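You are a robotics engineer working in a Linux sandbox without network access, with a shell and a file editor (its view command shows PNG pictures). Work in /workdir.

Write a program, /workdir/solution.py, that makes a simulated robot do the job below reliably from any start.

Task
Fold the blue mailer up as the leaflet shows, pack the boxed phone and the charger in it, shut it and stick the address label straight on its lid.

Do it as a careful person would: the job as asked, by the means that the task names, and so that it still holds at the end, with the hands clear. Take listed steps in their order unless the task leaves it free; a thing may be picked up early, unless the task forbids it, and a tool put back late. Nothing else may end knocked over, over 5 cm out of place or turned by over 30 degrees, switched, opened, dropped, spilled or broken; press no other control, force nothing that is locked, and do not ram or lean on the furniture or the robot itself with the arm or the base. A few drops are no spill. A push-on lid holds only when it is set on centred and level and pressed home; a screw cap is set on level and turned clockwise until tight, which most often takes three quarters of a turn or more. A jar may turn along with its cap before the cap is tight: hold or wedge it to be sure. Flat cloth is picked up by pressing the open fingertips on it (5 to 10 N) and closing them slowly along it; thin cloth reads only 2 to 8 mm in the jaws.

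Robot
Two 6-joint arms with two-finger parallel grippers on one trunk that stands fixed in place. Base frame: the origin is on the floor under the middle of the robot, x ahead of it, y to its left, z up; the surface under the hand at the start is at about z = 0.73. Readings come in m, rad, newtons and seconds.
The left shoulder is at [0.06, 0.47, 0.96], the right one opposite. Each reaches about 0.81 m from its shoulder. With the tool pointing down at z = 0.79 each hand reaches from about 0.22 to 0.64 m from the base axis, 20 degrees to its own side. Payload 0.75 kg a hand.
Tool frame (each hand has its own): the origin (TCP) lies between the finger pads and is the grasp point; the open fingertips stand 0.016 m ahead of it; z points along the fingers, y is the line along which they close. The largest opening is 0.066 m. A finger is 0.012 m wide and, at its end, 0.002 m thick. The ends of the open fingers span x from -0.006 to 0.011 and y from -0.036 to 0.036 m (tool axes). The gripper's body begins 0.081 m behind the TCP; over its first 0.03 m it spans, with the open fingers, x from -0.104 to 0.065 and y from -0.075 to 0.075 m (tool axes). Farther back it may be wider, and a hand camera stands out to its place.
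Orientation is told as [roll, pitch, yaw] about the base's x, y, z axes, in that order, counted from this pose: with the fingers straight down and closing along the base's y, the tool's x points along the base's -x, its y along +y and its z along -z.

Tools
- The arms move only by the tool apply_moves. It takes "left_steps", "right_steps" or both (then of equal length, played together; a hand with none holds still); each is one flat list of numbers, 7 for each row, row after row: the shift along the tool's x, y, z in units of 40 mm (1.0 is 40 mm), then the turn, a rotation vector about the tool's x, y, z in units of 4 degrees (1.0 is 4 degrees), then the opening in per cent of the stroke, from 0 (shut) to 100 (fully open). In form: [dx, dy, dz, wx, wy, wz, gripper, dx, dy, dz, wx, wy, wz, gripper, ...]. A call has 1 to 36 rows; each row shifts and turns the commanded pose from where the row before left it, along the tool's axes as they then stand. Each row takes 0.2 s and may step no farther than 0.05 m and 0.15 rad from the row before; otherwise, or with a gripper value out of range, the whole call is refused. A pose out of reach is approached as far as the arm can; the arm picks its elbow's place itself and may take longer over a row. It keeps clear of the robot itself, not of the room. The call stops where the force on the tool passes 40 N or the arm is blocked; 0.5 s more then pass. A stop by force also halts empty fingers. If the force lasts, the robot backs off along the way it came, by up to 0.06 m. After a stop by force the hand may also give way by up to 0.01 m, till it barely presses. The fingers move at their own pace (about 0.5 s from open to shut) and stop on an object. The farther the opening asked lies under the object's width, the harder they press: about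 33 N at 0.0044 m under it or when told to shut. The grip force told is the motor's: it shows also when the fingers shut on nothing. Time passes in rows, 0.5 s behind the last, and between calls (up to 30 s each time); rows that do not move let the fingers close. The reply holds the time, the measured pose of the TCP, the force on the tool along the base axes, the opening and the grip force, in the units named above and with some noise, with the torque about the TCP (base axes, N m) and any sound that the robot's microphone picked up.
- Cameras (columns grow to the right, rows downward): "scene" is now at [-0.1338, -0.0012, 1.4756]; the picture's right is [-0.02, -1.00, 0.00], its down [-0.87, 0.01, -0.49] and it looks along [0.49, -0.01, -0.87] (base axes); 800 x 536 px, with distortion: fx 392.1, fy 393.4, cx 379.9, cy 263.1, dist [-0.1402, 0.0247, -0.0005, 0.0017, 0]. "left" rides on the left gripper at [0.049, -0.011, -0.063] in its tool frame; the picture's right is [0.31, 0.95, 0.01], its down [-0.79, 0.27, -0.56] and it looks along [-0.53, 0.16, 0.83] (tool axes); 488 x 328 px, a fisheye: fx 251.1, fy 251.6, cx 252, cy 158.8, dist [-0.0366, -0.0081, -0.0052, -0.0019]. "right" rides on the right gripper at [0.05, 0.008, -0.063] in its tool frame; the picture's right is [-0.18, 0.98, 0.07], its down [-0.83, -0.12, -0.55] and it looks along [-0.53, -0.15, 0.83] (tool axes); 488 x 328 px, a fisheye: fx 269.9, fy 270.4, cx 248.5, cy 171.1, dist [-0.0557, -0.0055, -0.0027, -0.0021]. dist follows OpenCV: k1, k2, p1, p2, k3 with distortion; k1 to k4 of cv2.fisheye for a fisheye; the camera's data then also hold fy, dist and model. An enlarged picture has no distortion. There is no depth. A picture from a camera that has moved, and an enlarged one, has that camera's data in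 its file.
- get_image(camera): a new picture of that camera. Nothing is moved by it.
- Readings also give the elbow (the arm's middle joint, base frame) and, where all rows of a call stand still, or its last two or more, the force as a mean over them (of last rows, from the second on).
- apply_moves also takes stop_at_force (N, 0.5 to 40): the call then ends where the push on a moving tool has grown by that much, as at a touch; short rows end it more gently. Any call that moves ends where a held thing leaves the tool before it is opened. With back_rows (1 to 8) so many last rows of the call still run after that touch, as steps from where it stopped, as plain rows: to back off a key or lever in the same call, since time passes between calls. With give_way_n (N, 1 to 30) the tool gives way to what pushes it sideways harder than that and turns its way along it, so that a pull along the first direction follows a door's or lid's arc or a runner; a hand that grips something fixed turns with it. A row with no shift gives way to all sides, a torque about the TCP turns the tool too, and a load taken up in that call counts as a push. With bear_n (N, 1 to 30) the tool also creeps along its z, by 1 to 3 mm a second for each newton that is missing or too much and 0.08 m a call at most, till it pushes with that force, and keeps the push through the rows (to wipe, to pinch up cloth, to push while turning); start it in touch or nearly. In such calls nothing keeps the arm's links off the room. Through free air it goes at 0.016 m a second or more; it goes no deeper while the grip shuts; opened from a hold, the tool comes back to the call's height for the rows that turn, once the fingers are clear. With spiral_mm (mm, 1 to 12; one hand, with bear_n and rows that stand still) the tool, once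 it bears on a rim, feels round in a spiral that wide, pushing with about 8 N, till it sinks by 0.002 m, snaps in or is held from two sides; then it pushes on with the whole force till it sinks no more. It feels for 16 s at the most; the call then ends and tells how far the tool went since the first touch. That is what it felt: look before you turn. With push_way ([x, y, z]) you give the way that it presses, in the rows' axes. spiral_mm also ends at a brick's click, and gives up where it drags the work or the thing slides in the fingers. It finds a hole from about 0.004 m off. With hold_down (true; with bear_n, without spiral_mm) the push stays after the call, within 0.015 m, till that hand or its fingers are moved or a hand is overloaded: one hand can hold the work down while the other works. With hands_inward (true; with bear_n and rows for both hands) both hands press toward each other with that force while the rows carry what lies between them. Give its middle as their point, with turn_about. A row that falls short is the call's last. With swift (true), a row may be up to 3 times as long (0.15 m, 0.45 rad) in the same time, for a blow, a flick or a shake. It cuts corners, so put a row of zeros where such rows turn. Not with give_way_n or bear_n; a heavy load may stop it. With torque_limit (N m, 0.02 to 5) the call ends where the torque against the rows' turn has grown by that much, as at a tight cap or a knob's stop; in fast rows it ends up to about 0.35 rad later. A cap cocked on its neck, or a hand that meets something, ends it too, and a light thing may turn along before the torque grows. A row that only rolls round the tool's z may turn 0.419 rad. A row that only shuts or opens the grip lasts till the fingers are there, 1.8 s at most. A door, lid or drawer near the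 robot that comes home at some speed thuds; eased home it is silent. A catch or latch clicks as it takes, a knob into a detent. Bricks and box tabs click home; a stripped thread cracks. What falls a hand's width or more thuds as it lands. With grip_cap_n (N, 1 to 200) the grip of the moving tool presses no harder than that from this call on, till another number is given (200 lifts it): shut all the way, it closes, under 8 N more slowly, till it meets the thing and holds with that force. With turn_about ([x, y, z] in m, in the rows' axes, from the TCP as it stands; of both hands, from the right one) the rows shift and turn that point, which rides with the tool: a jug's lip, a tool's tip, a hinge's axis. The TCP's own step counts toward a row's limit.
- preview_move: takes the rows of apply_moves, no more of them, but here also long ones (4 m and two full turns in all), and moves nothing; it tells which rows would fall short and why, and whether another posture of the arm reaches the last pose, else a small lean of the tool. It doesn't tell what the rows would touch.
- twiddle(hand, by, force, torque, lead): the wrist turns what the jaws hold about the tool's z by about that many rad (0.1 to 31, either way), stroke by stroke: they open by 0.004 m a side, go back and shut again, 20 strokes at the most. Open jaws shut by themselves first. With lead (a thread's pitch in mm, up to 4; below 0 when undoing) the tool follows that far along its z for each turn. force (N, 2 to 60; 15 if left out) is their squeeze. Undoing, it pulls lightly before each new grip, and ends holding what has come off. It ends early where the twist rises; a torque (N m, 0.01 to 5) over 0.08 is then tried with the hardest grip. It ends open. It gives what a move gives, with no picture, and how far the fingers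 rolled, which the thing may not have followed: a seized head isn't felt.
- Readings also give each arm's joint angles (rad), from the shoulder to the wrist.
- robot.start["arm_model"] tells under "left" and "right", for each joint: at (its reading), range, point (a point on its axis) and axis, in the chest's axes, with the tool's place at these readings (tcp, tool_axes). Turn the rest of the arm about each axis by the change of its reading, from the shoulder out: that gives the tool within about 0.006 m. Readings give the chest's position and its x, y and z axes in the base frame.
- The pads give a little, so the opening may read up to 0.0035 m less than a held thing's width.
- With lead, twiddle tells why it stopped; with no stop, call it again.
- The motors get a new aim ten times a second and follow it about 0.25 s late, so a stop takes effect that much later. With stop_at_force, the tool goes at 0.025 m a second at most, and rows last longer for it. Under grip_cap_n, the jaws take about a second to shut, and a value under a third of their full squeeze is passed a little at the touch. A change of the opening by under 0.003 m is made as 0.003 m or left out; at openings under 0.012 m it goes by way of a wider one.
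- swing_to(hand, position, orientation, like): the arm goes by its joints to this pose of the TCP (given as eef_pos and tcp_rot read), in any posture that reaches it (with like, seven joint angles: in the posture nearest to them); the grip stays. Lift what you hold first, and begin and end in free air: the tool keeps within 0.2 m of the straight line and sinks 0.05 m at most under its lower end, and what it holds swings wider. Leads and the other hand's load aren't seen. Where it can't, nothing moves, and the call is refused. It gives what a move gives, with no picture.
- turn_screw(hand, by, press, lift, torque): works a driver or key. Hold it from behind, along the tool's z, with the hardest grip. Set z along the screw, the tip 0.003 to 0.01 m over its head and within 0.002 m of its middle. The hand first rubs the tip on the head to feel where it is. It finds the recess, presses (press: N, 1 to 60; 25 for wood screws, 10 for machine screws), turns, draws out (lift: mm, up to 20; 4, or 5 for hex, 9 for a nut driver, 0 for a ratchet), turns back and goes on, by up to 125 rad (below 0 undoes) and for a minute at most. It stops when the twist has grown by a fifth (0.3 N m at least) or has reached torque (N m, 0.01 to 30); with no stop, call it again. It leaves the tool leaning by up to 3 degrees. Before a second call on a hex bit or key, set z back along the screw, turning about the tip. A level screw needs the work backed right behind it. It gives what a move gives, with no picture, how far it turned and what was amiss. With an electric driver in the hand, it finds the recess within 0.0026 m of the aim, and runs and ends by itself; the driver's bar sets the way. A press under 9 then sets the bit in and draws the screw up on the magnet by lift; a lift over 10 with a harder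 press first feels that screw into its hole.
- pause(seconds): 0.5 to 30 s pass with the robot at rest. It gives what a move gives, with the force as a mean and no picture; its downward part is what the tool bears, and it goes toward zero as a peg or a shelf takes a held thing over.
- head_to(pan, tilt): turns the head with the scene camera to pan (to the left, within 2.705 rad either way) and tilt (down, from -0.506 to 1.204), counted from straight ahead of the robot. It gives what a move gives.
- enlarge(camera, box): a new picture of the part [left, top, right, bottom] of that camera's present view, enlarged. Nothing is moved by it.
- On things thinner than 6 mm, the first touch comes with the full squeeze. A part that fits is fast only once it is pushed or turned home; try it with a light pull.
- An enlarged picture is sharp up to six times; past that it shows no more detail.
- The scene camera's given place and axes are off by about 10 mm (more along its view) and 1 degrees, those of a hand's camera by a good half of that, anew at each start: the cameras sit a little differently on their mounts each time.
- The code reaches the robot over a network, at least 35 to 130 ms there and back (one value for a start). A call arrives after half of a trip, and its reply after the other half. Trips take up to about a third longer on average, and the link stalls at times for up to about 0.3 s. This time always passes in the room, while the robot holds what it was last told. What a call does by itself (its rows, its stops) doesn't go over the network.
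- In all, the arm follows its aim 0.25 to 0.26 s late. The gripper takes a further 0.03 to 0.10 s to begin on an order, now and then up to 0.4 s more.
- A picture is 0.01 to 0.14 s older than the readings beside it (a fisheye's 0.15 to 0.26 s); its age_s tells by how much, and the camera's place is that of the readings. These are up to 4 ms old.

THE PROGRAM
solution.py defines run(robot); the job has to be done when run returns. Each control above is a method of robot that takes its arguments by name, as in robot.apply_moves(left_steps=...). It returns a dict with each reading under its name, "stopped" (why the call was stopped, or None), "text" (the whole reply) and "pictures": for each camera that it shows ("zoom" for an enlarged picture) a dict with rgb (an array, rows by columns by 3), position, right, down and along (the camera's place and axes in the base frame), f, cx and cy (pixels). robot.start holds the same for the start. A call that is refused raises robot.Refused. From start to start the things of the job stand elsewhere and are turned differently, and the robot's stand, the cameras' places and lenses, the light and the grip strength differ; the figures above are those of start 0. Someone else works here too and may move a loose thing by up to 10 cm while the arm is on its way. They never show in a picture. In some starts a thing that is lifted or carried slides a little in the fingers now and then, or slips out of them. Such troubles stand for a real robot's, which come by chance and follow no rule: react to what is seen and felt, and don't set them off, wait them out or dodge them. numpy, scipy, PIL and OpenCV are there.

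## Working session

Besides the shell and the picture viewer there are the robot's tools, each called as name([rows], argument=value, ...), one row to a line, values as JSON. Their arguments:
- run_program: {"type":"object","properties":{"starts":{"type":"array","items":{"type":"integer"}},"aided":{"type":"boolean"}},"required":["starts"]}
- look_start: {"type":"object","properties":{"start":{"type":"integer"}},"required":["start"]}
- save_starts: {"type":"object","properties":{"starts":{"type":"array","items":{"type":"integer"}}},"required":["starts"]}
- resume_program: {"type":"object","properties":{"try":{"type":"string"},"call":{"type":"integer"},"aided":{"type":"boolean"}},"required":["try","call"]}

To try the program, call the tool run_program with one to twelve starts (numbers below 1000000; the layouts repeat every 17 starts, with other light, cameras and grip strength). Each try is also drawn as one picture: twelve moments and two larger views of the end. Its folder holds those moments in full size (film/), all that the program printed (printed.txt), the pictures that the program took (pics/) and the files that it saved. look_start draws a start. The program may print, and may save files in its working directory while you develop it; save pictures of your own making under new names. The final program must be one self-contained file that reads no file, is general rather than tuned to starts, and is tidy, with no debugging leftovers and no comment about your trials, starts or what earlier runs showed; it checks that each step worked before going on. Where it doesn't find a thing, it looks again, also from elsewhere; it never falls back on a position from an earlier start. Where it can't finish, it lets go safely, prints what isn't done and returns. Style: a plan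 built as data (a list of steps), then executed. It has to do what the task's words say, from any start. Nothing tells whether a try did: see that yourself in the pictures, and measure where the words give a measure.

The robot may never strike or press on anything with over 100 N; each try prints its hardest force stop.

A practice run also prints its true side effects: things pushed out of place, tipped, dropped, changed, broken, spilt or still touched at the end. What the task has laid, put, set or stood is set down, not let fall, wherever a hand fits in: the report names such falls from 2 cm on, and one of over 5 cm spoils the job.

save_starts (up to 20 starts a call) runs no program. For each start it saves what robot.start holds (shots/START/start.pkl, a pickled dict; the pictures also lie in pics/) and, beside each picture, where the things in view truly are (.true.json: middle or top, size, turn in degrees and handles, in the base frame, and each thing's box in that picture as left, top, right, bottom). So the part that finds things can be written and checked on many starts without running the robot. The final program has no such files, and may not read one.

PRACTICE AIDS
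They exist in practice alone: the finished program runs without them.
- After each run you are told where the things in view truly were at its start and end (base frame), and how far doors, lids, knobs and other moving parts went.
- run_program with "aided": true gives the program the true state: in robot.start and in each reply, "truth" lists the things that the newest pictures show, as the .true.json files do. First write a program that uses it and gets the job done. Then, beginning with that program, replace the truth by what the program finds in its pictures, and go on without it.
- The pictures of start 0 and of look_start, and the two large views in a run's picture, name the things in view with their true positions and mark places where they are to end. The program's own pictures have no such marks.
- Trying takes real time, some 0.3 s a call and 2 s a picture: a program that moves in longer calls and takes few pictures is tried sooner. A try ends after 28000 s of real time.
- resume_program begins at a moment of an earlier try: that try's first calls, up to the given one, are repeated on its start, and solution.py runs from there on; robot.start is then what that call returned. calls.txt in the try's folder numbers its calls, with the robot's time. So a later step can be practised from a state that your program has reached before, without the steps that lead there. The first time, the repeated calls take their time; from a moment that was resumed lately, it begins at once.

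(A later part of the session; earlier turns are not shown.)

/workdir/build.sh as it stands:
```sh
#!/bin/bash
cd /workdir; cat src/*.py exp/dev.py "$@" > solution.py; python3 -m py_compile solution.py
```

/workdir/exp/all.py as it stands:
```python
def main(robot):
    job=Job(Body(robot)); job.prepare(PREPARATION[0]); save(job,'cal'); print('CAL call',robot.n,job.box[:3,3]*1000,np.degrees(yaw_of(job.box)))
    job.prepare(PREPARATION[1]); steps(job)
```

```bash
cd /workdir && sed -n 330,690p src/h_job.py
```

```text
        self.angles["front"] = 140
        self.go("left", *map(finger, span(max(20, start), 144, 14)), step=6)
        self.wait(14)
        self.angles["front"] = 85
        self.go("left", *[finger(angle, 0) for angle in (125, 105, 85, 75)], step=10)
        self.let_go("left", (0, 30, 60))
        self.let_go("right", (0, 35, 70))

    def fold_back(self):
        self.park(left=0, right=240)
        self.hold_down("right", -22, 55, lean(90, 15, 250))
        self.pinch_wing("left")
        self.swing_back(83, 6)
        self.let_go("right", (-10, 30, 80))
        self.park(right=240)
        self.swing_back(146, 8)
        self.wait(18)
        self.swing_back(86, 2)
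        self.release("left", 40, 25)

    def fold_ear(self, hand, wall, peak):
        def finger(angle, force=3, off=0, up=0):
            *attitude, opening = (np.interp(angle, table[:, 0], column) for column in table.T[1:])
            axes = tilted(*attitude)
            outer = np.sign(axes[0, 1])
            place, normal = touching(ear, {wall: self.angles[wall], ear: angle},
                                     (88 if wall == "back" else -88, np.interp(angle, [20, 60], [127, 124])),
                                     axes, [outer] if opening > 1 else [-1, 1])
            return self.at(hand, place - off * normal - up * axes[:, 2], axes, opening, outer, force * normal)

        ear, table, start = f"left {wall} ear", self.EAR_HAND[wall], self.angles[f"{hand} {wall} ear"]
        self.go(hand, finger(start, 0, 10, 50), finger(start, 0, 10), step=20)
        self.go(hand, *map(finger, span(start + 15, peak, 20)), step=8)
        self.wait(5)
        self.angles[f"{hand} {wall} ear"] = 90
        self.go(hand, finger(145, 0), finger(120, 0), finger(98, 0), finger(98, 0, 8, 45), step=12)
        self.park(**{hand: 240})

    def fold_back_ear(self, hand):
        """The other hand stands on the floor, and its rail props the lid."""
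        def prop(z, force=0, axes=tilted(-13, 10, 262)):
            return self.at(other, (-3 - 0.1 * z, 48 + 0.28 * z, z), axes, force=(0, 0, -force))

        other = OTHER[hand]
        self.park(left=240, right=240)
        self.go(other, self.at(other, (-30, 100, 100), tilted(-13, 10, 262)), prop(80), prop(9), step=20)
        self.go(other, prop(3), prop(2, 20), step=4)
        self.angles["back"] = 63
        self.go(other, prop(2, 20, tilted(9, 16, 280)), step=6)
        self.fold_ear(hand, "back", 170)
        self.go(other, prop(2, 20), prop(3), prop(80), step=15)

    def fold_front_ear(self, hand):
        self.park(**{hand: 240})
        self.hold_front(OTHER[hand])
        self.angles["front"] = 90
        self.fold_ear(hand, "front", 164)
        self.release(OTHER[hand])

    def crease_side(self, hand):
        """Hold the outer wall down and tip the mailer over it."""
        def tipped(angle, force):
            R = turn(EX, -SIDE[hand] * angle)
            T = self.box @ pose(R, crease - R @ crease) @ inv(self.box) @ hold.T
            return Aim(T, (0, 0, -force), apply(inv(T) @ self.box, crease))

        other, crease = OTHER[hand], mm(0, 93.4 * SIDE[hand], 0)
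        self.hold_side(other)
        hold = self.body.arms[other].goal
        self.park(**{hand: 180})
        self.hold_down(hand, -20, 145, tilted(-4, 14, 180), 14)
        self.go(other, tipped(0, 0), tipped(17, 4), tipped(34, 4), step=12, rest=20)
        self.go(other, tipped(17, 0), tipped(6, 0), step=12)
        self.let_go(hand, (0, 20, 70))
        self.go(other, tipped(0, 0), hold, step=12)

    def raise_side(self, hand):
        """Scoop up the side's lifted edge with the lower of the open fingers."""
        def scoop(angle, reach, up=0):
            place = spot("left outer", {"left outer": angle}, (-20, 215.1 - reach, 0))[0]
            return self.at(hand, place + up * EZ, lean(86, np.interp(angle, [10, 60], [42, 28]), 180), 66, 1)

        self.hold_side(OTHER[hand])
        self.park(**{hand: 180})
        self.go(hand, scoop(0, -10, 70), scoop(0, -8, 14))
        self.go(hand, scoop(0, -3, 7), scoop(4, 12), step=5)
        self.angles[hand + " outer"] = 40
        self.go(hand, *[scoop(angle, 16) for angle in span(15, 88, 15)], step=10, rest=8)
        self.go(hand, scoop(65, 16), scoop(48, 14), scoop(34, 10), scoop(32, -14), scoop(32, -14, 45), step=12)

    def roll_side(self, hand):
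        """Push the outer wall upright, roll the inner wall over the ears and work its tab into the slot."""
        def pushing(outer, force=2, off=0, up=0):
            axes = lean(86, np.interp(outer + roll, [50, 85], [42, 22]), 180)
            place, _ = touching("left inner", {"left outer": outer, "left inner": roll}, (-20, 171), axes)
            return self.at(hand, place + off * EY - up * axes[:, 2], axes, 0, -1, (0, -force, 0))

        def rolling(angle):
            place, normal = spot("left inner", {"left outer": 90, "left inner": angle},
                                 (angle / 15 - 20, np.interp(angle, [25, 50, 100, 150], [177, 181, 183, 199]), 0))
            back, out = (np.interp(angle, [30, 65, 90, 130], keys) for keys in ([1, 1, -2, -12], [22, 22, 18, 0]))
            reach = (np.interp(angle, [30, 75, 95], [112, 103, 96]) - place[1]) / np.cos(np.radians(out))
            return self.at(hand, place + np.interp(angle, [20, 90], [2, 0]) * EY, tilted(back, out, 180), reach, -1,
                           4 * normal - [0, 2, 2 * (angle > 100)])

        self.hold_side(OTHER[hand])
        self.park(**{hand: 180})
        outer, roll = self.angles[hand + " outer"], self.angles[hand + " inner"]
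        self.go(hand, pushing(outer, 0, 16, 70), pushing(outer, 0, 14), step=20)
        self.angles.update({hand + " outer": 90, hand + " inner": 180})
        self.go(hand, *map(pushing, span(outer, 85, 12)), *map(rolling, span(roll + 25, 175, 13)), step=6)
        self.go(hand, self.on_side(hand, 20, 24), self.on_side(hand, 11, 24, 3), step=3)
        clicks = self.body.clicks
        self.go(hand, self.on_side(hand, 12), step=3, rest=4)
        self.gripped(hand, "rolled wall", 6, 12)
        for _ in range(3):
            caught = self.body.clicks > clicks
            self.go(hand, *[self.on_side(hand, 16, 0, 20, roll) for roll in (-10, -10, -10, 0)], step=3)
            if caught:
                break
        self.release(hand, 24)
        self.go(hand, *[self.at(hand, (-10, 88.5, z), tilted(-8, 5, 210), 2, force=(0, 0, -force))
                        for z, force in ((80, 0), (62, 0), (61, 16), (61, 16), (61, 16), (62, 0), (80, 0))], step=6)

    def open_lid_wide(self):
        """Bend the lid back, out of the way of the side walls and of the things that go in."""
        self.clamp_ears("right")
        self.go("right", self.on_ears("right", 4, 0, 19))
        way = span(self.angles["lid"], -70, 15)[1:]
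        self.angles.update(back=80, lid=-35)
        self.go("left", *[self.on_wing("left", -lid / 4.5, 88, lid, 35) for lid in way], step=12)
        self.wait(4)
        self.go("left", *[self.on_wing("left", -lid / 4.5, 88, lid, 35) for lid in (-52, -35)], step=12)
        self.release("left", 40)
        self.release("right")

    def fold_flap(self):
        self.park(right=180)
        self.hold_flap("left")
        self.bend("left", 0, self.angles["flap"], 6)
        self.bend("left", 0, 126, 6)
        self.wait(8)
        self.bend("left", 0, 75, 6)

    def fold_wing(self, hand):
        def finger(angle, force=3, off=0, out=0):
            axes = lean(np.interp(angle, [0, 60, 150], [75, 90, 108]), 72, 180)
            place, normal = touching("left wing", {"back": 90, "left wing": angle}, (165, 122), axes)
            return self.at(hand, place - off * normal - out * axes[:, 2], axes, force=force * normal)

        start = self.angles[hand + " wing"]
        self.hold_flap(OTHER[hand])
        if hand in self.grips:
            self.release(hand)
        else:
            self.park(**{hand: 180})
        self.bend(OTHER[hand], 0, 75, 6)
        self.go(hand, self.at(hand, (45, 195, 150), lean(75, 72, 180)), finger(start, 0, 14, 50), finger(start, 0, 14))
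        self.go(hand, *map(finger, span(start, 155, 20)), step=8)
        self.wait(4)
        self.angles[hand + " wing"], self.spins[hand] = 90, 180
        self.go(hand, finger(135, 0), finger(110, 0), finger(90, 0), finger(90, 0, 0, 40), step=12)

    def on_lid(self, hand, lid, reach, y, axes, force=0, off=0):
        place, normal = spot("lid", {"back": 90, "lid": lid}, (110.4 + reach, y, -off))
        return self.at(hand, place, axes, force=force * normal)

    def reopen_lid(self):
        """Bend the lid back from where it springs to when its flap has missed."""
        def on_wall(z, force=0):
            return self.at("left", (-32, 89 + 0.5 * (z - 61), z), tilted(-8, 26, 180), force=(0, 0, -force))

        self.angles.update(lid=min(self.angles["lid"], 53), flap=62)
        self.park(left=180)
        self.go("left", on_wall(110), on_wall(68))
        self.bear("left", on_wall(62, 12), on_wall(60, 12))
        self.hold_flap("right")
        self.bend("right", -12, 75)
        self.wait(3)
        self.bend("right", 22, 75)
        self.let_go("left", (0, 40, 40))

    def shut_lid(self):
        """The left hand squeezes the tuck flap toward the lid and sets it in behind the front wall."""
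        def astride(lid, flap, opening=28.5, up=0):
            angles = {"back": 90, "lid": lid, "flap": flap}
            rear, front = spot("lid", angles, (171, 20, 0))[0], spot("flap", angles, (242, 20, 0))[0]
            axes = tilted(np.degrees(np.arcsin(unit(front - rear)[2])), 6, 90)
            return self.at("left", (rear + front) / 2 - up * axes[:, 2], axes, opening, force=(0, 0, -3 * (opening < 60)))

        def lead(lid, force=3.5, off=1):
            return self.on_lid("right", lid, 66, 45, tilted(20, 60, 175), force, off)

        if self.angles["lid"] > 35:
            self.reopen_lid()
        self.hold_flap("right")
        self.park(left=90)
        self.bend("right", 52, 72)
        self.bend("right", 46, 80)
        self.go("left", astride(44, 80, 66, 70), astride(44, 80, 66, 25), step=20)
        self.go("left", astride(44, 80, 66), step=5)
        self.release("right", 14)
        self.angles.update(lid=44, flap=112)
        self.go("left", astride(44, 80, 58), astride(44, 96, 48), astride(44, 112), step=2, rest=2)
        self.angles.update(lid=65)
        self.go("left", astride(55, 112), astride(65, 112), step=4)
        self.go("right", self.at("right", (0, 140, 130), tilted(10, 60, 180)), lead(65, 0, 30), lead(65, 0, 10))
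        self.go("right", lead(65), step=3)
        self.go("left", astride(65, 112, 60), grip={"left": 0.06}, grip_cap_n=200, rest=2)
        self.angles.update(flap=104)
        self.go("left", astride(65, 112, 60, 50), self.at("left", (-40, 90, 140), tilted(0, 15, 180)), step=20)
        self.angles.update(lid=85, flap=93)
        self.go("right", lead(76), lead(85), step=3)
        self.press_lid()
        self.go("right", lead(85, 0), lead(85, 0, 13), step=3)
        self.let_go("right", (0, 20, 40))
        self.spins.update(left=180)
        self.park(right=180)
        self.angles.update(lid=90, flap=90)
        self.wait(10)
        self.leave_lid()

    def press_lid(self):
        self.go("left", *[self.on_lid("left", 90, 80, 45, tilted(0, 15, 180), 0, off) for off in (50, 16)])
        self.go("left", self.on_lid("left", 90, 80, 45, tilted(0, 15, 180), 5), step=3, rest=2)

    def leave_lid(self):
        self.go("left", *[self.on_lid("left", 90, 80, 45, tilted(0, 15, 180), 0, off) for off in (0, 8)], step=2)
        self.let_go("left", (0, 20, 50))


class Packer(Folder):
    """Handles the phone, the charger and the label."""

    LABEL_PLACE = pose(p=mm(1, -16, LID_TOP))
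    DEEPEST = 18  # Any lower, the fingers would wedge between the walls as they let go of the phone.

    def reaching(self, place):
        """The left hand's lean at a place on the table: away from the robot close by, toward the shoulder far off."""
        x, y, _ = shoulder("left") - place
        if place[0] < NEAREST:
            return 0, np.interp(place[0], [0.16, 0.2, 0.25, NEAREST], [55, 40, 18, 10])
        return np.degrees(np.arctan2(y, x)), np.degrees(np.arcsin(np.clip((np.hypot(x, y) - 0.56) / 0.215, 0, 0.6)))

    def slide(self, name, goal):
        """Press the fingertips on a thing and slide it over the table."""
        def tips(place, z, force=(0, 0, 0)):
            opening = 66 if z > 30 else 24 if tilt < 15 else 0
            return self.at("left", z * axes[:, 2] / axes[2, 2], axes, opening, force=force, frame=pose(p=place))

        start = self.things[name].T[:3, 3]
        azimuth, tilt = max(map(self.reaching, (start, goal)), key=lambda needed: needed[1])
        axes = lean(azimuth, tilt, 100)
        start = self.close_in("left", name, tips(start, 110), tips(start, 45)).T[:3, 3]
        force = 4 * unit(goal - start) - 9 * EZ
        self.go("left", tips(start, 25), tips(start, 8))
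        self.bear("left", *[tips(start, z, -9 * EZ) for z in (5, 3, 1.5, 0)])
        self.go("left", Aim(self.body.arms["left"].goal.T, force), tips(goal, 0, force), tips(goal, 0, -9 * EZ), step=8)
        self.go("left", tips(goal, 0), tips(goal, 30), tips(goal, 90), step=20)

    def pick(self, name):
        def jaws(thing, z, opening=66):
            self.spins["left"] += np.degrees(wrap(2 * (yaw_of(thing.T) - np.radians(self.spins["left"])))) / 2
            return self.at("left", (0, 0, z), lean(0, 0, self.spins["left"]), opening,
                           frame=pose(p=[*thing.T[:2, 3], self.box[2, 3]]))

        self.arrange([name], apply(self.box, 1.3 * card_points(self.angles)))
        self.spins["left"], thing = 150, self.things[name]
        thing = self.close_in("left", name, jaws(thing, 110), jaws(thing, 55))
        self.go("left", jaws(thing, 40), jaws(thing, 24), step=7, rest=1)
        thing = thing._replace(T=pose(p=-self.miss("left")) @ thing.T)
        self.go("left", jaws(thing, 22), jaws(thing, 7), step=5, rest=1)
        if self.miss("left")[2] > 0.006:
            raise Trouble(f"a finger has landed on the {name}")
        self.go("left", jaws(thing, 7, 0), grip={"left": 0}, grip_cap_n=20, rest=6)
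        width = self.gripped("left", name, 1000 * thing.size[1] - 9, 1000 * thing.size[1] + 5)
        self.grips["left"] = name
        self.go("left", jaws(thing, 40, 0), step=10, carrying=True)
        return width

    def pack(self, name, level):
        """Lay a thing lengthwise in the middle of the mailer, on what lies there up to this level."""
        def jaws(x, y, z, opening=0):
            return self.at("left", (x, y, z), lean(0, 0, 90), opening)

        self.park(left=90, right=self.spins["right"])
        width = self.pick(name)
        self.spins["left"] = 90
        self.go("left", jaws(-15, 205, 45), jaws(-10, 185, 90), jaws(-2, 0, 90), step=20, carrying=True)
        y, z = -self.slipped(80) if name == PHONE else 0, max(level + 7, self.DEEPEST)
        self.go("left", jaws(-2, y, 90), jaws(-1, y, z + 20), step=15, carrying=True)
        self.go("left", jaws(-1, y, z), step=4, rest=1)
        self.gripped("left", name, width - 3, width + 3)
        self.go("left", jaws(-1, y, z, width + 4), grip={"left": (width + 4) / 1000}, grip_cap_n=200, rest=2)
        self.grips.pop("left", None)
        self.go("left", jaws(-1, y, z + 10, width + 4), jaws(-1, y, z + 24, width + 10), step=4)
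        self.go("left", jaws(-4, y, 90, width + 10))

    def on_label(self, frame, azimuth, dip, opening=0, off=0, up=0):
        """An aim at the label's near right corner, which overhangs the feeder."""
        return self.at("right", np.array([-30, 19, up]) + off * turn(EZ, azimuth)[:, 0],
                       lean(azimuth, 90 - dip, azimuth + 90), opening, frame=frame)

    def peel(self):
        """Take the label off its feeder, and tell from which direction it is held."""
        def way_to(label):
            def room(way):
                aim = self.on_label(label.T, *way, 20, 20)
                return min(0.012, PLATFORM.clearance(apply(aim.T, wireframe(hand_parts("right", 0.02)))).min())

            return max([(109, 12), (106, 20), (103, 28), (101, 35), (98, 42)], key=room)

        label = self.things[LABEL]
        label = self.close_in("right", LABEL, self.on_label(label.T, 100, 40, 20, 30, 60),
                              self.on_label(label.T, *way_to(label), 20, 25))
        frame, way = label.T, way_to(label)
        self.go("right", self.on_label(frame, *way, 20), step=5, rest=1)
        self.go("right", self.on_label(frame, *way), step=4, rest=4)
        self.grips["right"] = LABEL
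        self.go("right", self.on_label(frame, *way, up=40), step=2.5)
        self.go("right", self.on_label(frame, *way, up=70))
        return way[0]

    def on_print(self, y, z, force=0, opening=40):
        return self.at("left", (0, y, z), tilted(0, 12, 90), opening, force=(0, 0, -force), on=self.LABEL_PLACE)

    def lay_label(self):
        """The left hand keeps the lid down while the label's edge lands, then pins that edge."""
        self.park(left=90, right=190)
        azimuth = self.peel()
        frame = self.box @ self.LABEL_PLACE
        self.go("right", self.on_label(frame, azimuth, 15, up=70), self.on_label(frame, azimuth, 15, up=45), step=20)
        frame = self.straightened(frame, azimuth)
        self.go("left", self.on_print(55, 60), self.on_print(55, 10))
        self.go("left", self.on_print(55, 0, 5), step=4)
        self.go("right", self.on_label(frame, azimuth, 15, up=40), self.on_label(frame, azimuth, 15, up=12), step=3)
        self.go("left", self.on_print(55, 0), self.on_print(50, 14), self.on_print(10, 14), self.on_print(10, 0),
                self.on_print(10, 0, 5), step=5)
        self.go("right", self.on_label(frame, azimuth, 15, 10, up=12), rest=3)
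        self.grips.pop("right", None)
        self.go("right", self.on_label(frame, azimuth, 15, 10, 26, 12), step=2)
        self.go("right", self.on_label(frame, 100, 35, 10, 70, 70))
        self.park(right=190)
        self.go("left", self.on_print(10, 0), self.on_print(10, 15), step=5)
        for y, opening in product((0, -20, 20), (18, 54)):
            self.go("left", *[self.on_print(y, z, force, opening)
                              for z, force in ((14, 0), (0, 0), (0, 6), (0, 6), (0, 6), (0, 0), (14, 0))], step=5)
        self.let_go("left")

    def press_home(self):
        self.park(left=180)
        self.press_lid()
        self.wait(4)
        self.label_when_shut = self.label_on_lid()
        self.leave_lid()
```

```bash
cd /workdir && ./build.sh exp/truth.py exp/all.py && python3 -c "import ast;ast.parse(open('solution.py').read())" && cat brief.sh log.sh last.sh
```

```text
#!/bin/bash
# brief.sh RUN : troubles, repeats, stops
cd /workdir; for d in runs/$1*; do echo "== $d"; awk '/^STEP/{s=$2} /SEE/{n[s]++; m=substr($4,2)+0; if(m>0.025) print "  ["s"] "$0} !/^#/&&!/^STEP/&&!/heard: click/&&!/^CAL/{print "  ["s"] "$0} /REC.* NO/{print "  ["s"] "$0}' $d/out.txt | cut -c1-${2:-190}; done
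#!/bin/bash
# log.sh RUN from to : trace lines between calls
cd /workdir; awk -v a=$2 -v b=$3 '/^#/{n=substr($1,2)+0} n>=a&&n<=b' runs/$1/out.txt | grep -v "^#[0-9]* park |$" | cut -c1-${4:-170}
#!/bin/bash
cd /workdir; d=$(ls -dt runs/* | head -1); echo $d; cat $d/out.txt | cut -c1-${1:-230}
```

run_program(starts=[24,27,91,44,38,39,64,35,83,81], aided=true)

```text
start 24: the program ran to its end; ended at 1223 s after 453 calls; force stops 0; side effects: none; picture: runs/085_start24/film.png
truly, at the start (base frame, m): blue mailer middle [0.326, -0.028, 0.729], turned -94.0 degrees; boxed phone middle [0.386, 0.406, 0.736], turned -134.0 degrees; blue mailer inside top [0.33, -0.028, 0.73], turned -94.0 degrees; charger middle [0.543, 0.123, 0.736], turned 65.0 degrees; address label middle [0.442, -0.308, 0.803], turned -83.0 degrees; blue mailer left inner wall middle [0.338, 0.16, 0.729], turned to -0.0 degrees (shut 90.0, open 0.0); blue mailer left wall top middle [0.336, 0.128, 0.729], turned to -0.0 degrees (shut 90.0, open 0.0); blue mailer left outer wall middle [0.334, 0.095, 0.729], turned to -0.0 degrees (shut 90.0, open 0.0); blue mailer left back ear middle [0.413, 0.08, 0.729], turned to 0.0 degrees (shut 90.0, open 0.0); blue mailer left front ear middle [0.254, 0.09, 0.729], turned to -0.0 degrees (shut 90.0, open 0.0); blue mailer left lid wing middle [0.493, 0.066, 0.729], turned to 0.0 degrees (shut 90.0, open 0.0); blue mailer right outer wall middle [0.319, -0.15, 0.729], turned to -0.0 degrees (shut 90.0, open 0.0); blue mailer right wall top middle [0.317, -0.183, 0.729], turned to -0.0 degrees (shut 90.0, open 0.0); blue mailer right back ear middle [0.399, -0.145, 0.729], turned to 0.0 degrees (shut 90.0, open 0.0); blue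 mailer right inner wall middle [0.315, -0.215, 0.729], turned to -0.0 degrees (shut 90.0, open 0.0); blue mailer right front ear middle [0.24, -0.135, 0.729], turned to -0.0 degrees (shut 90.0, open 0.0)
truly, at the end (base frame, m): blue mailer middle [0.335, 0.076, 0.729], turned -86.0 degrees; blue mailer inside top [0.339, 0.076, 0.73], turned -86.0 degrees; charger middle [0.336, 0.068, 0.756], turned 92.0 degrees; address label middle [0.331, 0.058, 0.787], turned -83.0 degrees; blue mailer left wall top middle [0.328, 0.166, 0.788], turned to 86.3 degrees (shut 90.0, open 0.0); blue mailer right wall top middle [0.341, -0.014, 0.788], turned to 93.3 degrees (shut 90.0, open 0.0); blue mailer right outer wall middle [0.342, -0.017, 0.759], turned to 89.5 degrees (shut 90.0, open 0.0); blue mailer left outer wall middle [0.328, 0.169, 0.759], turned to 89.5 degrees (shut 90.0, open 0.0); blue mailer left front ear middle [0.299, 0.164, 0.757], turned to 89.4 degrees (shut 90.0, open 0.0); blue mailer right front ear middle [0.312, -0.016, 0.757], turned to 89.4 degrees (shut 90.0, open 0.0); blue mailer left inner wall middle [0.329, 0.162, 0.76], turned to 92.9 degrees (shut 90.0, open 0.0); blue mailer right inner wall middle [0.341, -0.01, 0.759], turned to 86.0 degrees (shut 90.0, open 0.0); blue mailer right lid wing middle [0.342, -0.006, 0.764], turned to 89.9 degrees (shut 90.0, open 0.0); blue mailer left lid wing middle [0.33, 0.156, 0.764], turned to 93.6 degrees (shut 90.0, open 0.0); blue mailer lid middle [0.335, 0.076, 0.786], turned to 91.5 degrees (shut 90.0, open 0.0); label feeder middle [0.486, -0.302, 0.765], turned -83.0 degrees
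truly, parts that move: blue mailer left inner wall turns from 90 (shut) to 0 (open) degrees: -0 at the start, -0 to 110.6 on the way, 92.9 at the end; blue mailer left wall top turns from 90 (shut) to 0 (open) degrees: -0 at the start, -0 to 99.2 on the way, 86.3 at the end; blue mailer left outer wall turns from 90 (shut) to 0 (open) degrees: -0 at the start, -0 to 90.5 on the way, 89.5 at the end; blue mailer left back ear turns from 90 (shut) to 0 (open) degrees: 0 at the start, -5.9 to 167.8 on the way, 89.5 at the end; blue mailer left front ear turns from 90 (shut) to 0 (open) degrees: -0 at the start, -20.1 to 171.5 on the way, 89.4 at the end; blue mailer left lid wing turns from 90 (shut) to 0 (open) degrees: 0 at the start, -16.8 to 161.7 on the way, 93.6 at the end; blue mailer right outer wall turns from 90 (shut) to 0 (open) degrees: -0 at the start, -0 to 90.6 on the way, 89.5 at the end; blue mailer right wall top turns from 90 (shut) to 0 (open) degrees: -0 at the start, -0 to 96.8 on the way, 93.3 at the end

start 27: the program ran to its end; ended at 1157 s after 425 calls; force stops 0; side effects: none; picture: runs/085_start27/film.png
truly, at the start (base frame, m): blue mailer middle [0.269, 0.019, 0.732], turned -97.0 degrees; boxed phone middle [0.466, 0.292, 0.739], turned -149.0 degrees; blue mailer inside top [0.273, 0.019, 0.733], turned -97.0 degrees; charger middle [0.249, 0.375, 0.739], turned 146.0 degrees; address label middle [0.399, -0.221, 0.806], turned -109.0 degrees; small grey plug middle [0.441, 0.517, 0.734], turned -51.0 degrees; blue mailer right outer wall middle [0.253, -0.103, 0.732], turned to -0.0 degrees (shut 90.0, open 0.0); blue mailer right back ear middle [0.334, -0.102, 0.732], turned to 0.0 degrees (shut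 90.0, open 0.0); blue mailer back wall middle [0.349, 0.009, 0.732], turned to -0.0 degrees (shut 90.0, open 0.0); blue mailer right wall top middle [0.249, -0.135, 0.732], turned to -0.0 degrees (shut 90.0, open 0.0); blue mailer right front ear middle [0.176, -0.082, 0.732], turned to -0.0 degrees (shut 90.0, open 0.0); blue phone middle [0.605, 0.546, 0.775], turned -90.0 degrees; blue mailer front wall middle [0.189, 0.03, 0.732], turned to -0.0 degrees (shut 90.0, open 0.0); grey lead middle [0.309, 0.511, 0.732]; blue mailer right inner wall middle [0.245, -0.167, 0.732], turned to -0.0 degrees (shut 90.0, open 0.0); blue mailer right lid wing middle [0.415, -0.104, 0.732], turned to 0.0 degrees (shut 90.0, open 0.0)
truly, at the end (base frame, m): blue mailer middle [0.322, 0.141, 0.732], turned -86.0 degrees; boxed phone middle [0.323, 0.14, 0.742], turned 94.0 degrees; blue mailer inside top [0.326, 0.141, 0.733], turned -86.0 degrees; charger middle [0.324, 0.14, 0.759], turned 94.0 degrees; address label middle [0.399, -0.221, 0.806], turned -109.0 degrees; blue mailer left lid wing middle [0.383, 0.249, 0.838], turned to -2.7 degrees (shut 90.0, open 0.0); blue mailer right lid wing middle [0.375, 0.061, 0.845], turned to 85.9 degrees (shut 90.0, open 0.0); blue mailer right wall top middle [0.329, 0.051, 0.791], turned to 92.2 degrees (shut 90.0, open 0.0); blue mailer left wall top middle [0.316, 0.231, 0.791], turned to 93.9 degrees (shut 90.0, open 0.0); blue mailer right outer wall middle [0.329, 0.047, 0.762], turned to 89.5 degrees (shut 90.0, open 0.0); blue mailer left outer wall middle [0.316, 0.234, 0.762], turned to 89.6 degrees (shut 90.0, open 0.0); blue mailer right front ear middle [0.3, 0.049, 0.76], turned to 89.5 degrees (shut 90.0, open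 0.0); blue mailer left front ear middle [0.287, 0.229, 0.76], turned to 89.4 degrees (shut 90.0, open 0.0); blue mailer right inner wall middle [0.329, 0.055, 0.762], turned to 87.1 degrees (shut 90.0, open 0.0); blue mailer left inner wall middle [0.316, 0.227, 0.762], turned to 85.3 degrees (shut 90.0, open 0.0); blue mailer right back ear middle [0.357, 0.053, 0.76], turned to 89.5 degrees (shut 90.0, open 0.0)
truly, parts that move: blue mailer right outer wall turns from 90 (shut) to 0 (open) degrees: -0 at the start, -0 to 90.3 on the way, 89.5 at the end; blue mailer right back ear turns from 90 (shut) to 0 (open) degrees: 0 at the start, -1.2 to 162.2 on the way, 89.5 at the end; blue mailer back wall turns from 90 (shut) to 0 (open) degrees: -0 at the start, -0 to 140 on the way, 91 at the end; blue mailer right wall top turns from 90 (shut) to 0 (open) degrees: -0 at the start, -0 to 97.2 on the way, 92.2 at the end; blue mailer right front ear turns from 90 (shut) to 0 (open) degrees: -0 at the start, -18.6 to 165.9 on the way, 89.5 at the end; blue mailer front wall turns from 90 (shut) to 0 (open) degrees: -0 at the start, -0 to 143 on the way, 89.4 at the end; blue mailer right inner wall turns from 90 (shut) to 0 (open) degrees: -0 at the start, -0 to 110.2 on the way, 87.1 at the end; blue mailer right lid wing turns from 90 (shut) to 0 (open) degrees: 0 at the start, 0 to 148.7 on the way, 85.9 at the end

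start 91: the program ran to its end; ended at 1249 s after 465 calls; force stops 1, the hardest at 40 N; side effects: none; picture: runs/085_start91/film.png
truly, at the start (base frame, m): blue mailer middle [0.334, -0.061, 0.733], turned -82.0 degrees; boxed phone middle [0.45, 0.225, 0.74], turned 155.0 degrees; blue mailer inside top [0.338, -0.061, 0.735], turned -82.0 degrees; charger middle [0.332, 0.326, 0.74], turned 97.0 degrees; address label middle [0.45, -0.358, 0.807], turned -115.0 degrees; blue mailer left inner wall middle [0.307, 0.125, 0.733], turned to -0.0 degrees (shut 90.0, open 0.0); blue mailer left wall top middle [0.311, 0.093, 0.733], turned to -0.0 degrees (shut 90.0, open 0.0); blue mailer left outer wall middle [0.316, 0.06, 0.733], turned to -0.0 degrees (shut 90.0, open 0.0); blue mailer left back ear middle [0.396, 0.062, 0.733], turned to 0.0 degrees (shut 90.0, open 0.0); blue mailer left front ear middle [0.239, 0.038, 0.733], turned to -0.0 degrees (shut 90.0, open 0.0); blue mailer front wall middle [0.254, -0.073, 0.733], turned to 0.0 degrees (shut 90.0, open 0.0); blue mailer left lid wing middle [0.478, 0.065, 0.733], turned to 0.0 degrees (shut 90.0, open 0.0); blue mailer right front ear middle [0.272, -0.184, 0.733], turned to -0.0 degrees (shut 90.0, open 0.0); blue mailer right outer wall middle [0.352, -0.183, 0.733], turned to -0.0 degrees (shut 90.0, open 0.0); blue mailer back wall middle [0.414, -0.049, 0.733], turned to -0.0 degrees (shut 90.0, open 0.0); blue mailer right wall top middle [0.357, -0.215, 0.733], turned to -0.0 degrees (shut 90.0, open 0.0)
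truly, at the end (base frame, m): blue mailer middle [0.344, 0.022, 0.733], turned -90.0 degrees; blue mailer inside top [0.348, 0.022, 0.735], turned -90.0 degrees; charger middle [0.348, 0.023, 0.76], turned 86.0 degrees; address label middle [0.345, 0.005, 0.792], turned -87.0 degrees; blue mailer left wall top middle [0.345, 0.113, 0.792], turned to 94.1 degrees (shut 90.0, open 0.0); blue mailer right wall top middle [0.344, -0.068, 0.792], turned to 89.4 degrees (shut 90.0, open 0.0); blue mailer left outer wall middle [0.345, 0.116, 0.763], turned to 89.6 degrees (shut 90.0, open 0.0); blue mailer right outer wall middle [0.344, -0.071, 0.763], turned to 89.5 degrees (shut 90.0, open 0.0); blue mailer left front ear middle [0.315, 0.112, 0.762], turned to 89.4 degrees (shut 90.0, open 0.0); blue mailer right front ear middle [0.315, -0.068, 0.762], turned to 89.4 degrees (shut 90.0, open 0.0); blue mailer left inner wall middle [0.345, 0.109, 0.763], turned to 85.1 degrees (shut 90.0, open 0.0); blue mailer left lid wing middle [0.346, 0.104, 0.769], turned to 91.8 degrees (shut 90.0, open 0.0); blue mailer right inner wall middle [0.344, -0.064, 0.764], turned to 89.9 degrees (shut 90.0, open 0.0); blue mailer right lid wing middle [0.345, -0.058, 0.769], turned to 93.5 degrees (shut 90.0, open 0.0); blue mailer lid middle [0.345, 0.022, 0.79], turned to 91.4 degrees (shut 90.0, open 0.0); grey lead middle [0.35, 0.435, 0.734]
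truly, parts that move: blue mailer left inner wall turns from 90 (shut) to 0 (open) degrees: -0 at the start, -0 to 110.7 on the way, 85.1 at the end; blue mailer left wall top turns from 90 (shut) to 0 (open) degrees: -0 at the start, -0 to 99.1 on the way, 94.1 at the end; blue mailer left outer wall turns from 90 (shut) to 0 (open) degrees: -0 at the start, -1.2 to 90.5 on the way, 89.6 at the end; blue mailer left back ear turns from 90 (shut) to 0 (open) degrees: 0 at the start, -7 to 171.4 on the way, 89.5 at the end; blue mailer left front ear turns from 90 (shut) to 0 (open) degrees: -0 at the start, -19.7 to 170.5 on the way, 89.4 at the end; blue mailer front wall turns from 90 (shut) to 0 (open) degrees: 0 at the start, 0 to 143.4 on the way, 89.3 at the end; blue mailer left lid wing turns from 90 (shut) to 0 (open) degrees: 0 at the start, -16.3 to 158.7 on the way, 91.8 at the end; blue mailer right front ear turns from 90 (shut) to 0 (open) degrees: -0 at the start, -19.7 to 168.1 on the way, 89.4 at the end

start 44: the program ran to its end; ended at 1239 s after 457 calls; force stops 0; side effects: none; picture: runs/085_start44/film.png
truly, at the start (base frame, m): blue mailer middle [0.269, 0.019, 0.732], turned -97.0 degrees; boxed phone middle [0.466, 0.292, 0.739], turned -149.0 degrees; blue mailer inside top [0.273, 0.019, 0.733], turned -97.0 degrees; charger middle [0.249, 0.375, 0.739], turned 146.0 degrees; address label middle [0.399, -0.221, 0.806], turned -109.0 degrees; blue mailer right back ear middle [0.334, -0.102, 0.732], turned to 0.0 degrees (shut 90.0, open 0.0); blue mailer back wall middle [0.349, 0.009, 0.732], turned to -0.0 degrees (shut 90.0, open 0.0); blue mailer right lid wing middle [0.415, -0.104, 0.732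], turned to 0.0 degrees (shut 90.0, open 0.0); blue mailer lid middle [0.428, -0.001, 0.732], turned to -0.0 degrees (shut 90.0, open 0.0); blue mailer right outer wall middle [0.253, -0.103, 0.732], turned to -0.0 degrees (shut 90.0, open 0.0); blue mailer right wall top middle [0.249, -0.135, 0.732], turned to -0.0 degrees (shut 90.0, open 0.0); blue mailer right inner wall middle [0.245, -0.167, 0.732], turned to -0.0 degrees (shut 90.0, open 0.0); label feeder middle [0.442, -0.236, 0.768], turned -109.0 degrees; small grey plug middle [0.441, 0.517, 0.734], turned -51.0 degrees; blue mailer tuck flap middle [0.503, -0.01, 0.732], turned to -0.0 degrees (shut 90.0, open 0.0); blue mailer right front ear middle [0.176, -0.082, 0.732], turned to -0.0 degrees (shut 90.0, open 0.0)
truly, at the end (base frame, m): blue mailer middle [0.339, 0.112, 0.732], turned -84.0 degrees; charger middle [0.336, 0.115, 0.759], turned 96.0 degrees; address label middle [0.345, 0.094, 0.791], turned -82.0 degrees; blue mailer left wall top middle [0.33, 0.202, 0.791], turned to 92.7 degrees (shut 90.0, open 0.0); blue mailer right wall top middle [0.349, 0.023, 0.791], turned to 91.2 degrees (shut 90.0, open 0.0); blue mailer left outer wall middle [0.329, 0.205, 0.762], turned to 89.5 degrees (shut 90.0, open 0.0); blue mailer right outer wall middle [0.349, 0.019, 0.762], turned to 89.5 degrees (shut 90.0, open 0.0); blue mailer left front ear middle [0.3, 0.199, 0.76], turned to 89.4 degrees (shut 90.0, open 0.0); blue mailer right front ear middle [0.32, 0.02, 0.76], turned to 89.5 degrees (shut 90.0, open 0.0); blue mailer left inner wall middle [0.33, 0.198, 0.762], turned to 86.6 degrees (shut 90.0, open 0.0); blue mailer left lid wing middle [0.332, 0.194, 0.767], turned to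 91.6 degrees (shut 90.0, open 0.0); blue mailer right inner wall middle [0.349, 0.027, 0.762], turned to 88.1 degrees (shut 90.0, open 0.0); blue mailer right lid wing middle [0.349, 0.031, 0.767], turned to 89.5 degrees (shut 90.0, open 0.0); label feeder middle [0.442, -0.236, 0.768], turned -109.0 degrees; grey lead middle [0.309, 0.511, 0.732]; blue mailer lid middle [0.34, 0.112, 0.789], turned to 91.5 degrees (shut 90.0, open 0.0)
truly, parts that move: blue mailer right back ear turns from 90 (shut) to 0 (open) degrees: 0 at the start, -1.3 to 163.5 on the way, 89.5 at the end; blue mailer back wall turns from 90 (shut) to 0 (open) degrees: -0 at the start, -0 to 139.5 on the way, 91.2 at the end; blue mailer right lid wing turns from 90 (shut) to 0 (open) degrees: 0 at the start, 0 to 154.9 on the way, 89.5 at the end; blue mailer lid turns from 90 (shut) to 0 (open) degrees: -0 at the start, -70.8 to 91.5 on the way, 91.5 at the end; blue mailer right outer wall turns from 90 (shut) to 0 (open) degrees: -0 at the start, -0.1 to 90.4 on the way, 89.5 at the end; blue mailer right wall top turns from 90 (shut) to 0 (open) degrees: -0 at the start, -0 to 97.2 on the way, 91.2 at the end; blue mailer right inner wall turns from 90 (shut) to 0 (open) degrees: -0 at the start, -0 to 110.1 on the way, 88.1 at the end; blue mailer tuck flap turns from 90 (shut) to 0 (open) degrees: -0 at the start, -0 to 134.1 on the way, 88.1 at the end

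start 38: the program ran to its end; ended at 1224 s after 450 calls; force stops 0; side effects: none; picture: runs/085_start38/film.png
truly, at the start (base frame, m): blue mailer middle [0.355, -0.042, 0.727], turned -88.0 degrees; boxed phone middle [0.532, 0.398, 0.734], turned 56.0 degrees; blue mailer inside top [0.359, -0.042, 0.728], turned -88.0 degrees; charger middle [0.443, 0.217, 0.734], turned -104.0 degrees; address label middle [0.49, -0.326, 0.801], turned -93.0 degrees; blue mailer right outer wall middle [0.36, -0.165, 0.727], turned to -0.0 degrees (shut 90.0, open 0.0); blue mailer right front ear middle [0.28, -0.158, 0.727], turned to -0.0 degrees (shut 90.0, open 0.0); blue mailer front wall middle [0.275, -0.045, 0.727], turned to 0.0 degrees (shut 90.0, open 0.0); blue mailer right wall top middle [0.361, -0.198, 0.727], turned to -0.0 degrees (shut 90.0, open 0.0); blue mailer right back ear middle [0.439, -0.151, 0.727], turned to 0.0 degrees (shut 90.0, open 0.0); blue mailer right inner wall middle [0.363, -0.23, 0.727], turned to -0.0 degrees (shut 90.0, open 0.0); blue mailer back wall middle [0.436, -0.039, 0.727], turned to -0.0 degrees (shut 90.0, open 0.0); blue mailer left inner wall middle [0.348, 0.146, 0.727], turned to -0.0 degrees (shut 90.0, open 0.0); blue mailer left wall top middle [0.349, 0.114, 0.727], turned to -0.0 degrees (shut 90.0, open 0.0); blue mailer left front ear middle [0.271, 0.067, 0.727], turned to -0.0 degrees (shut 90.0, open 0.0); blue mailer left outer wall middle [0.351, 0.081, 0.727], turned to -0.0 degrees (shut 90.0, open 0.0)
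truly, at the end (base frame, m): blue mailer middle [0.338, 0.052, 0.727], turned -88.0 degrees; charger middle [0.34, 0.04, 0.754], turned -91.0 degrees; address label middle [0.34, 0.035, 0.785], turned -86.0 degrees; blue mailer right wall top middle [0.342, -0.038, 0.786], turned to 92.9 degrees (shut 90.0, open 0.0); blue mailer left wall top middle [0.335, 0.142, 0.786], turned to 90.6 degrees (shut 90.0, open 0.0); blue mailer right outer wall middle [0.342, -0.042, 0.757], turned to 89.5 degrees (shut 90.0, open 0.0); blue mailer right front ear middle [0.313, -0.039, 0.755], turned to 89.4 degrees (shut 90.0, open 0.0); blue mailer left outer wall middle [0.335, 0.145, 0.757], turned to 89.5 degrees (shut 90.0, open 0.0); blue mailer right inner wall middle [0.342, -0.035, 0.757], turned to 86.4 degrees (shut 90.0, open 0.0); blue mailer left front ear middle [0.306, 0.141, 0.755], turned to 89.4 degrees (shut 90.0, open 0.0); blue mailer right lid wing middle [0.343, -0.029, 0.762], turned to 92.9 degrees (shut 90.0, open 0.0); blue mailer left inner wall middle [0.335, 0.138, 0.757], turned to 88.7 degrees (shut 90.0, open 0.0); blue mailer left lid wing middle [0.337, 0.133, 0.762], turned to 92.0 degrees (shut 90.0, open 0.0); blue mailer lid middle [0.339, 0.052, 0.784], turned to 91.5 degrees (shut 90.0, open 0.0); blue mailer front wall middle [0.287, 0.05, 0.756], turned to 89.3 degrees (shut 90.0, open 0.0); blue mailer tuck flap middle [0.29, 0.05, 0.755], turned to 88.1 degrees (shut 90.0, open 0.0)
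truly, parts that move: blue mailer right outer wall turns from 90 (shut) to 0 (open) degrees: -0 at the start, -0 to 90.5 on the way, 89.5 at the end; blue mailer right front ear turns from 90 (shut) to 0 (open) degrees: -0 at the start, -19.1 to 168.8 on the way, 89.4 at the end; blue mailer front wall turns from 90 (shut) to 0 (open) degrees: 0 at the start, 0 to 143.1 on the way, 89.3 at the end; blue mailer right wall top turns from 90 (shut) to 0 (open) degrees: -0 at the start, -0 to 94.6 on the way, 92.9 at the end; blue mailer right back ear turns from 90 (shut) to 0 (open) degrees: 0 at the start, -1.3 to 169.3 on the way, 89.5 at the end; blue mailer right inner wall turns from 90 (shut) to 0 (open) degrees: -0 at the start, -0 to 110.9 on the way, 86.4 at the end; blue mailer back wall turns from 90 (shut) to 0 (open) degrees: -0 at the start, -0 to 107.1 on the way, 91.1 at the end; blue mailer left inner wall turns from 90 (shut) to 0 (open) degrees: -0 at the start, -0 to 110.4 on the way, 88.7 at the end

start 39: the program ran to its end; ended at 1296 s after 471 calls; force stops 0; side effects: none; picture: runs/085_start39/film.png
truly, at the start (base frame, m): blue mailer middle [0.294, 0.073, 0.732], turned -123.0 degrees; boxed phone middle [0.418, 0.439, 0.739], turned -101.0 degrees; blue mailer inside top [0.297, 0.071, 0.734], turned -123.0 degrees; charger middle [0.267, 0.32, 0.739], turned 128.0 degrees; address label middle [0.428, -0.215, 0.806], turned -114.0 degrees; blue mailer back wall middle [0.362, 0.029, 0.732], turned to -0.0 degrees (shut 90.0, open 0.0); blue mailer right back ear middle [0.3, -0.065, 0.732], turned to 0.0 degrees (shut 90.0, open 0.0); blue mailer lid middle [0.429, -0.014, 0.732], turned to -0.0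 degrees (shut 90.0, open 0.0); blue mailer right lid wing middle [0.373, -0.101, 0.732], turned to 0.0 degrees (shut 90.0, open 0.0); blue mailer right outer wall middle [0.227, -0.031, 0.732], turned to -0.0 degrees (shut 90.0, open 0.0); blue mailer right wall top middle [0.21, -0.059, 0.732], turned to -0.0 degrees (shut 90.0, open 0.0); blue mailer tuck flap middle [0.493, -0.055, 0.732], turned to -0.0 degrees (shut 90.0, open 0.0); blue mailer left back ear middle [0.421, 0.124, 0.732], turned to 0.0 degrees (shut 90.0, open 0.0); blue mailer left lid wing middle [0.485, 0.073, 0.732], turned to 0.0 degrees (shut 90.0, open 0.0); blue mailer right inner wall middle [0.192, -0.086, 0.732], turned to -0.0 degrees (shut 90.0, open 0.0); blue mailer front wall middle [0.226, 0.116, 0.732], turned to 0.0 degrees (shut 90.0, open 0.0)
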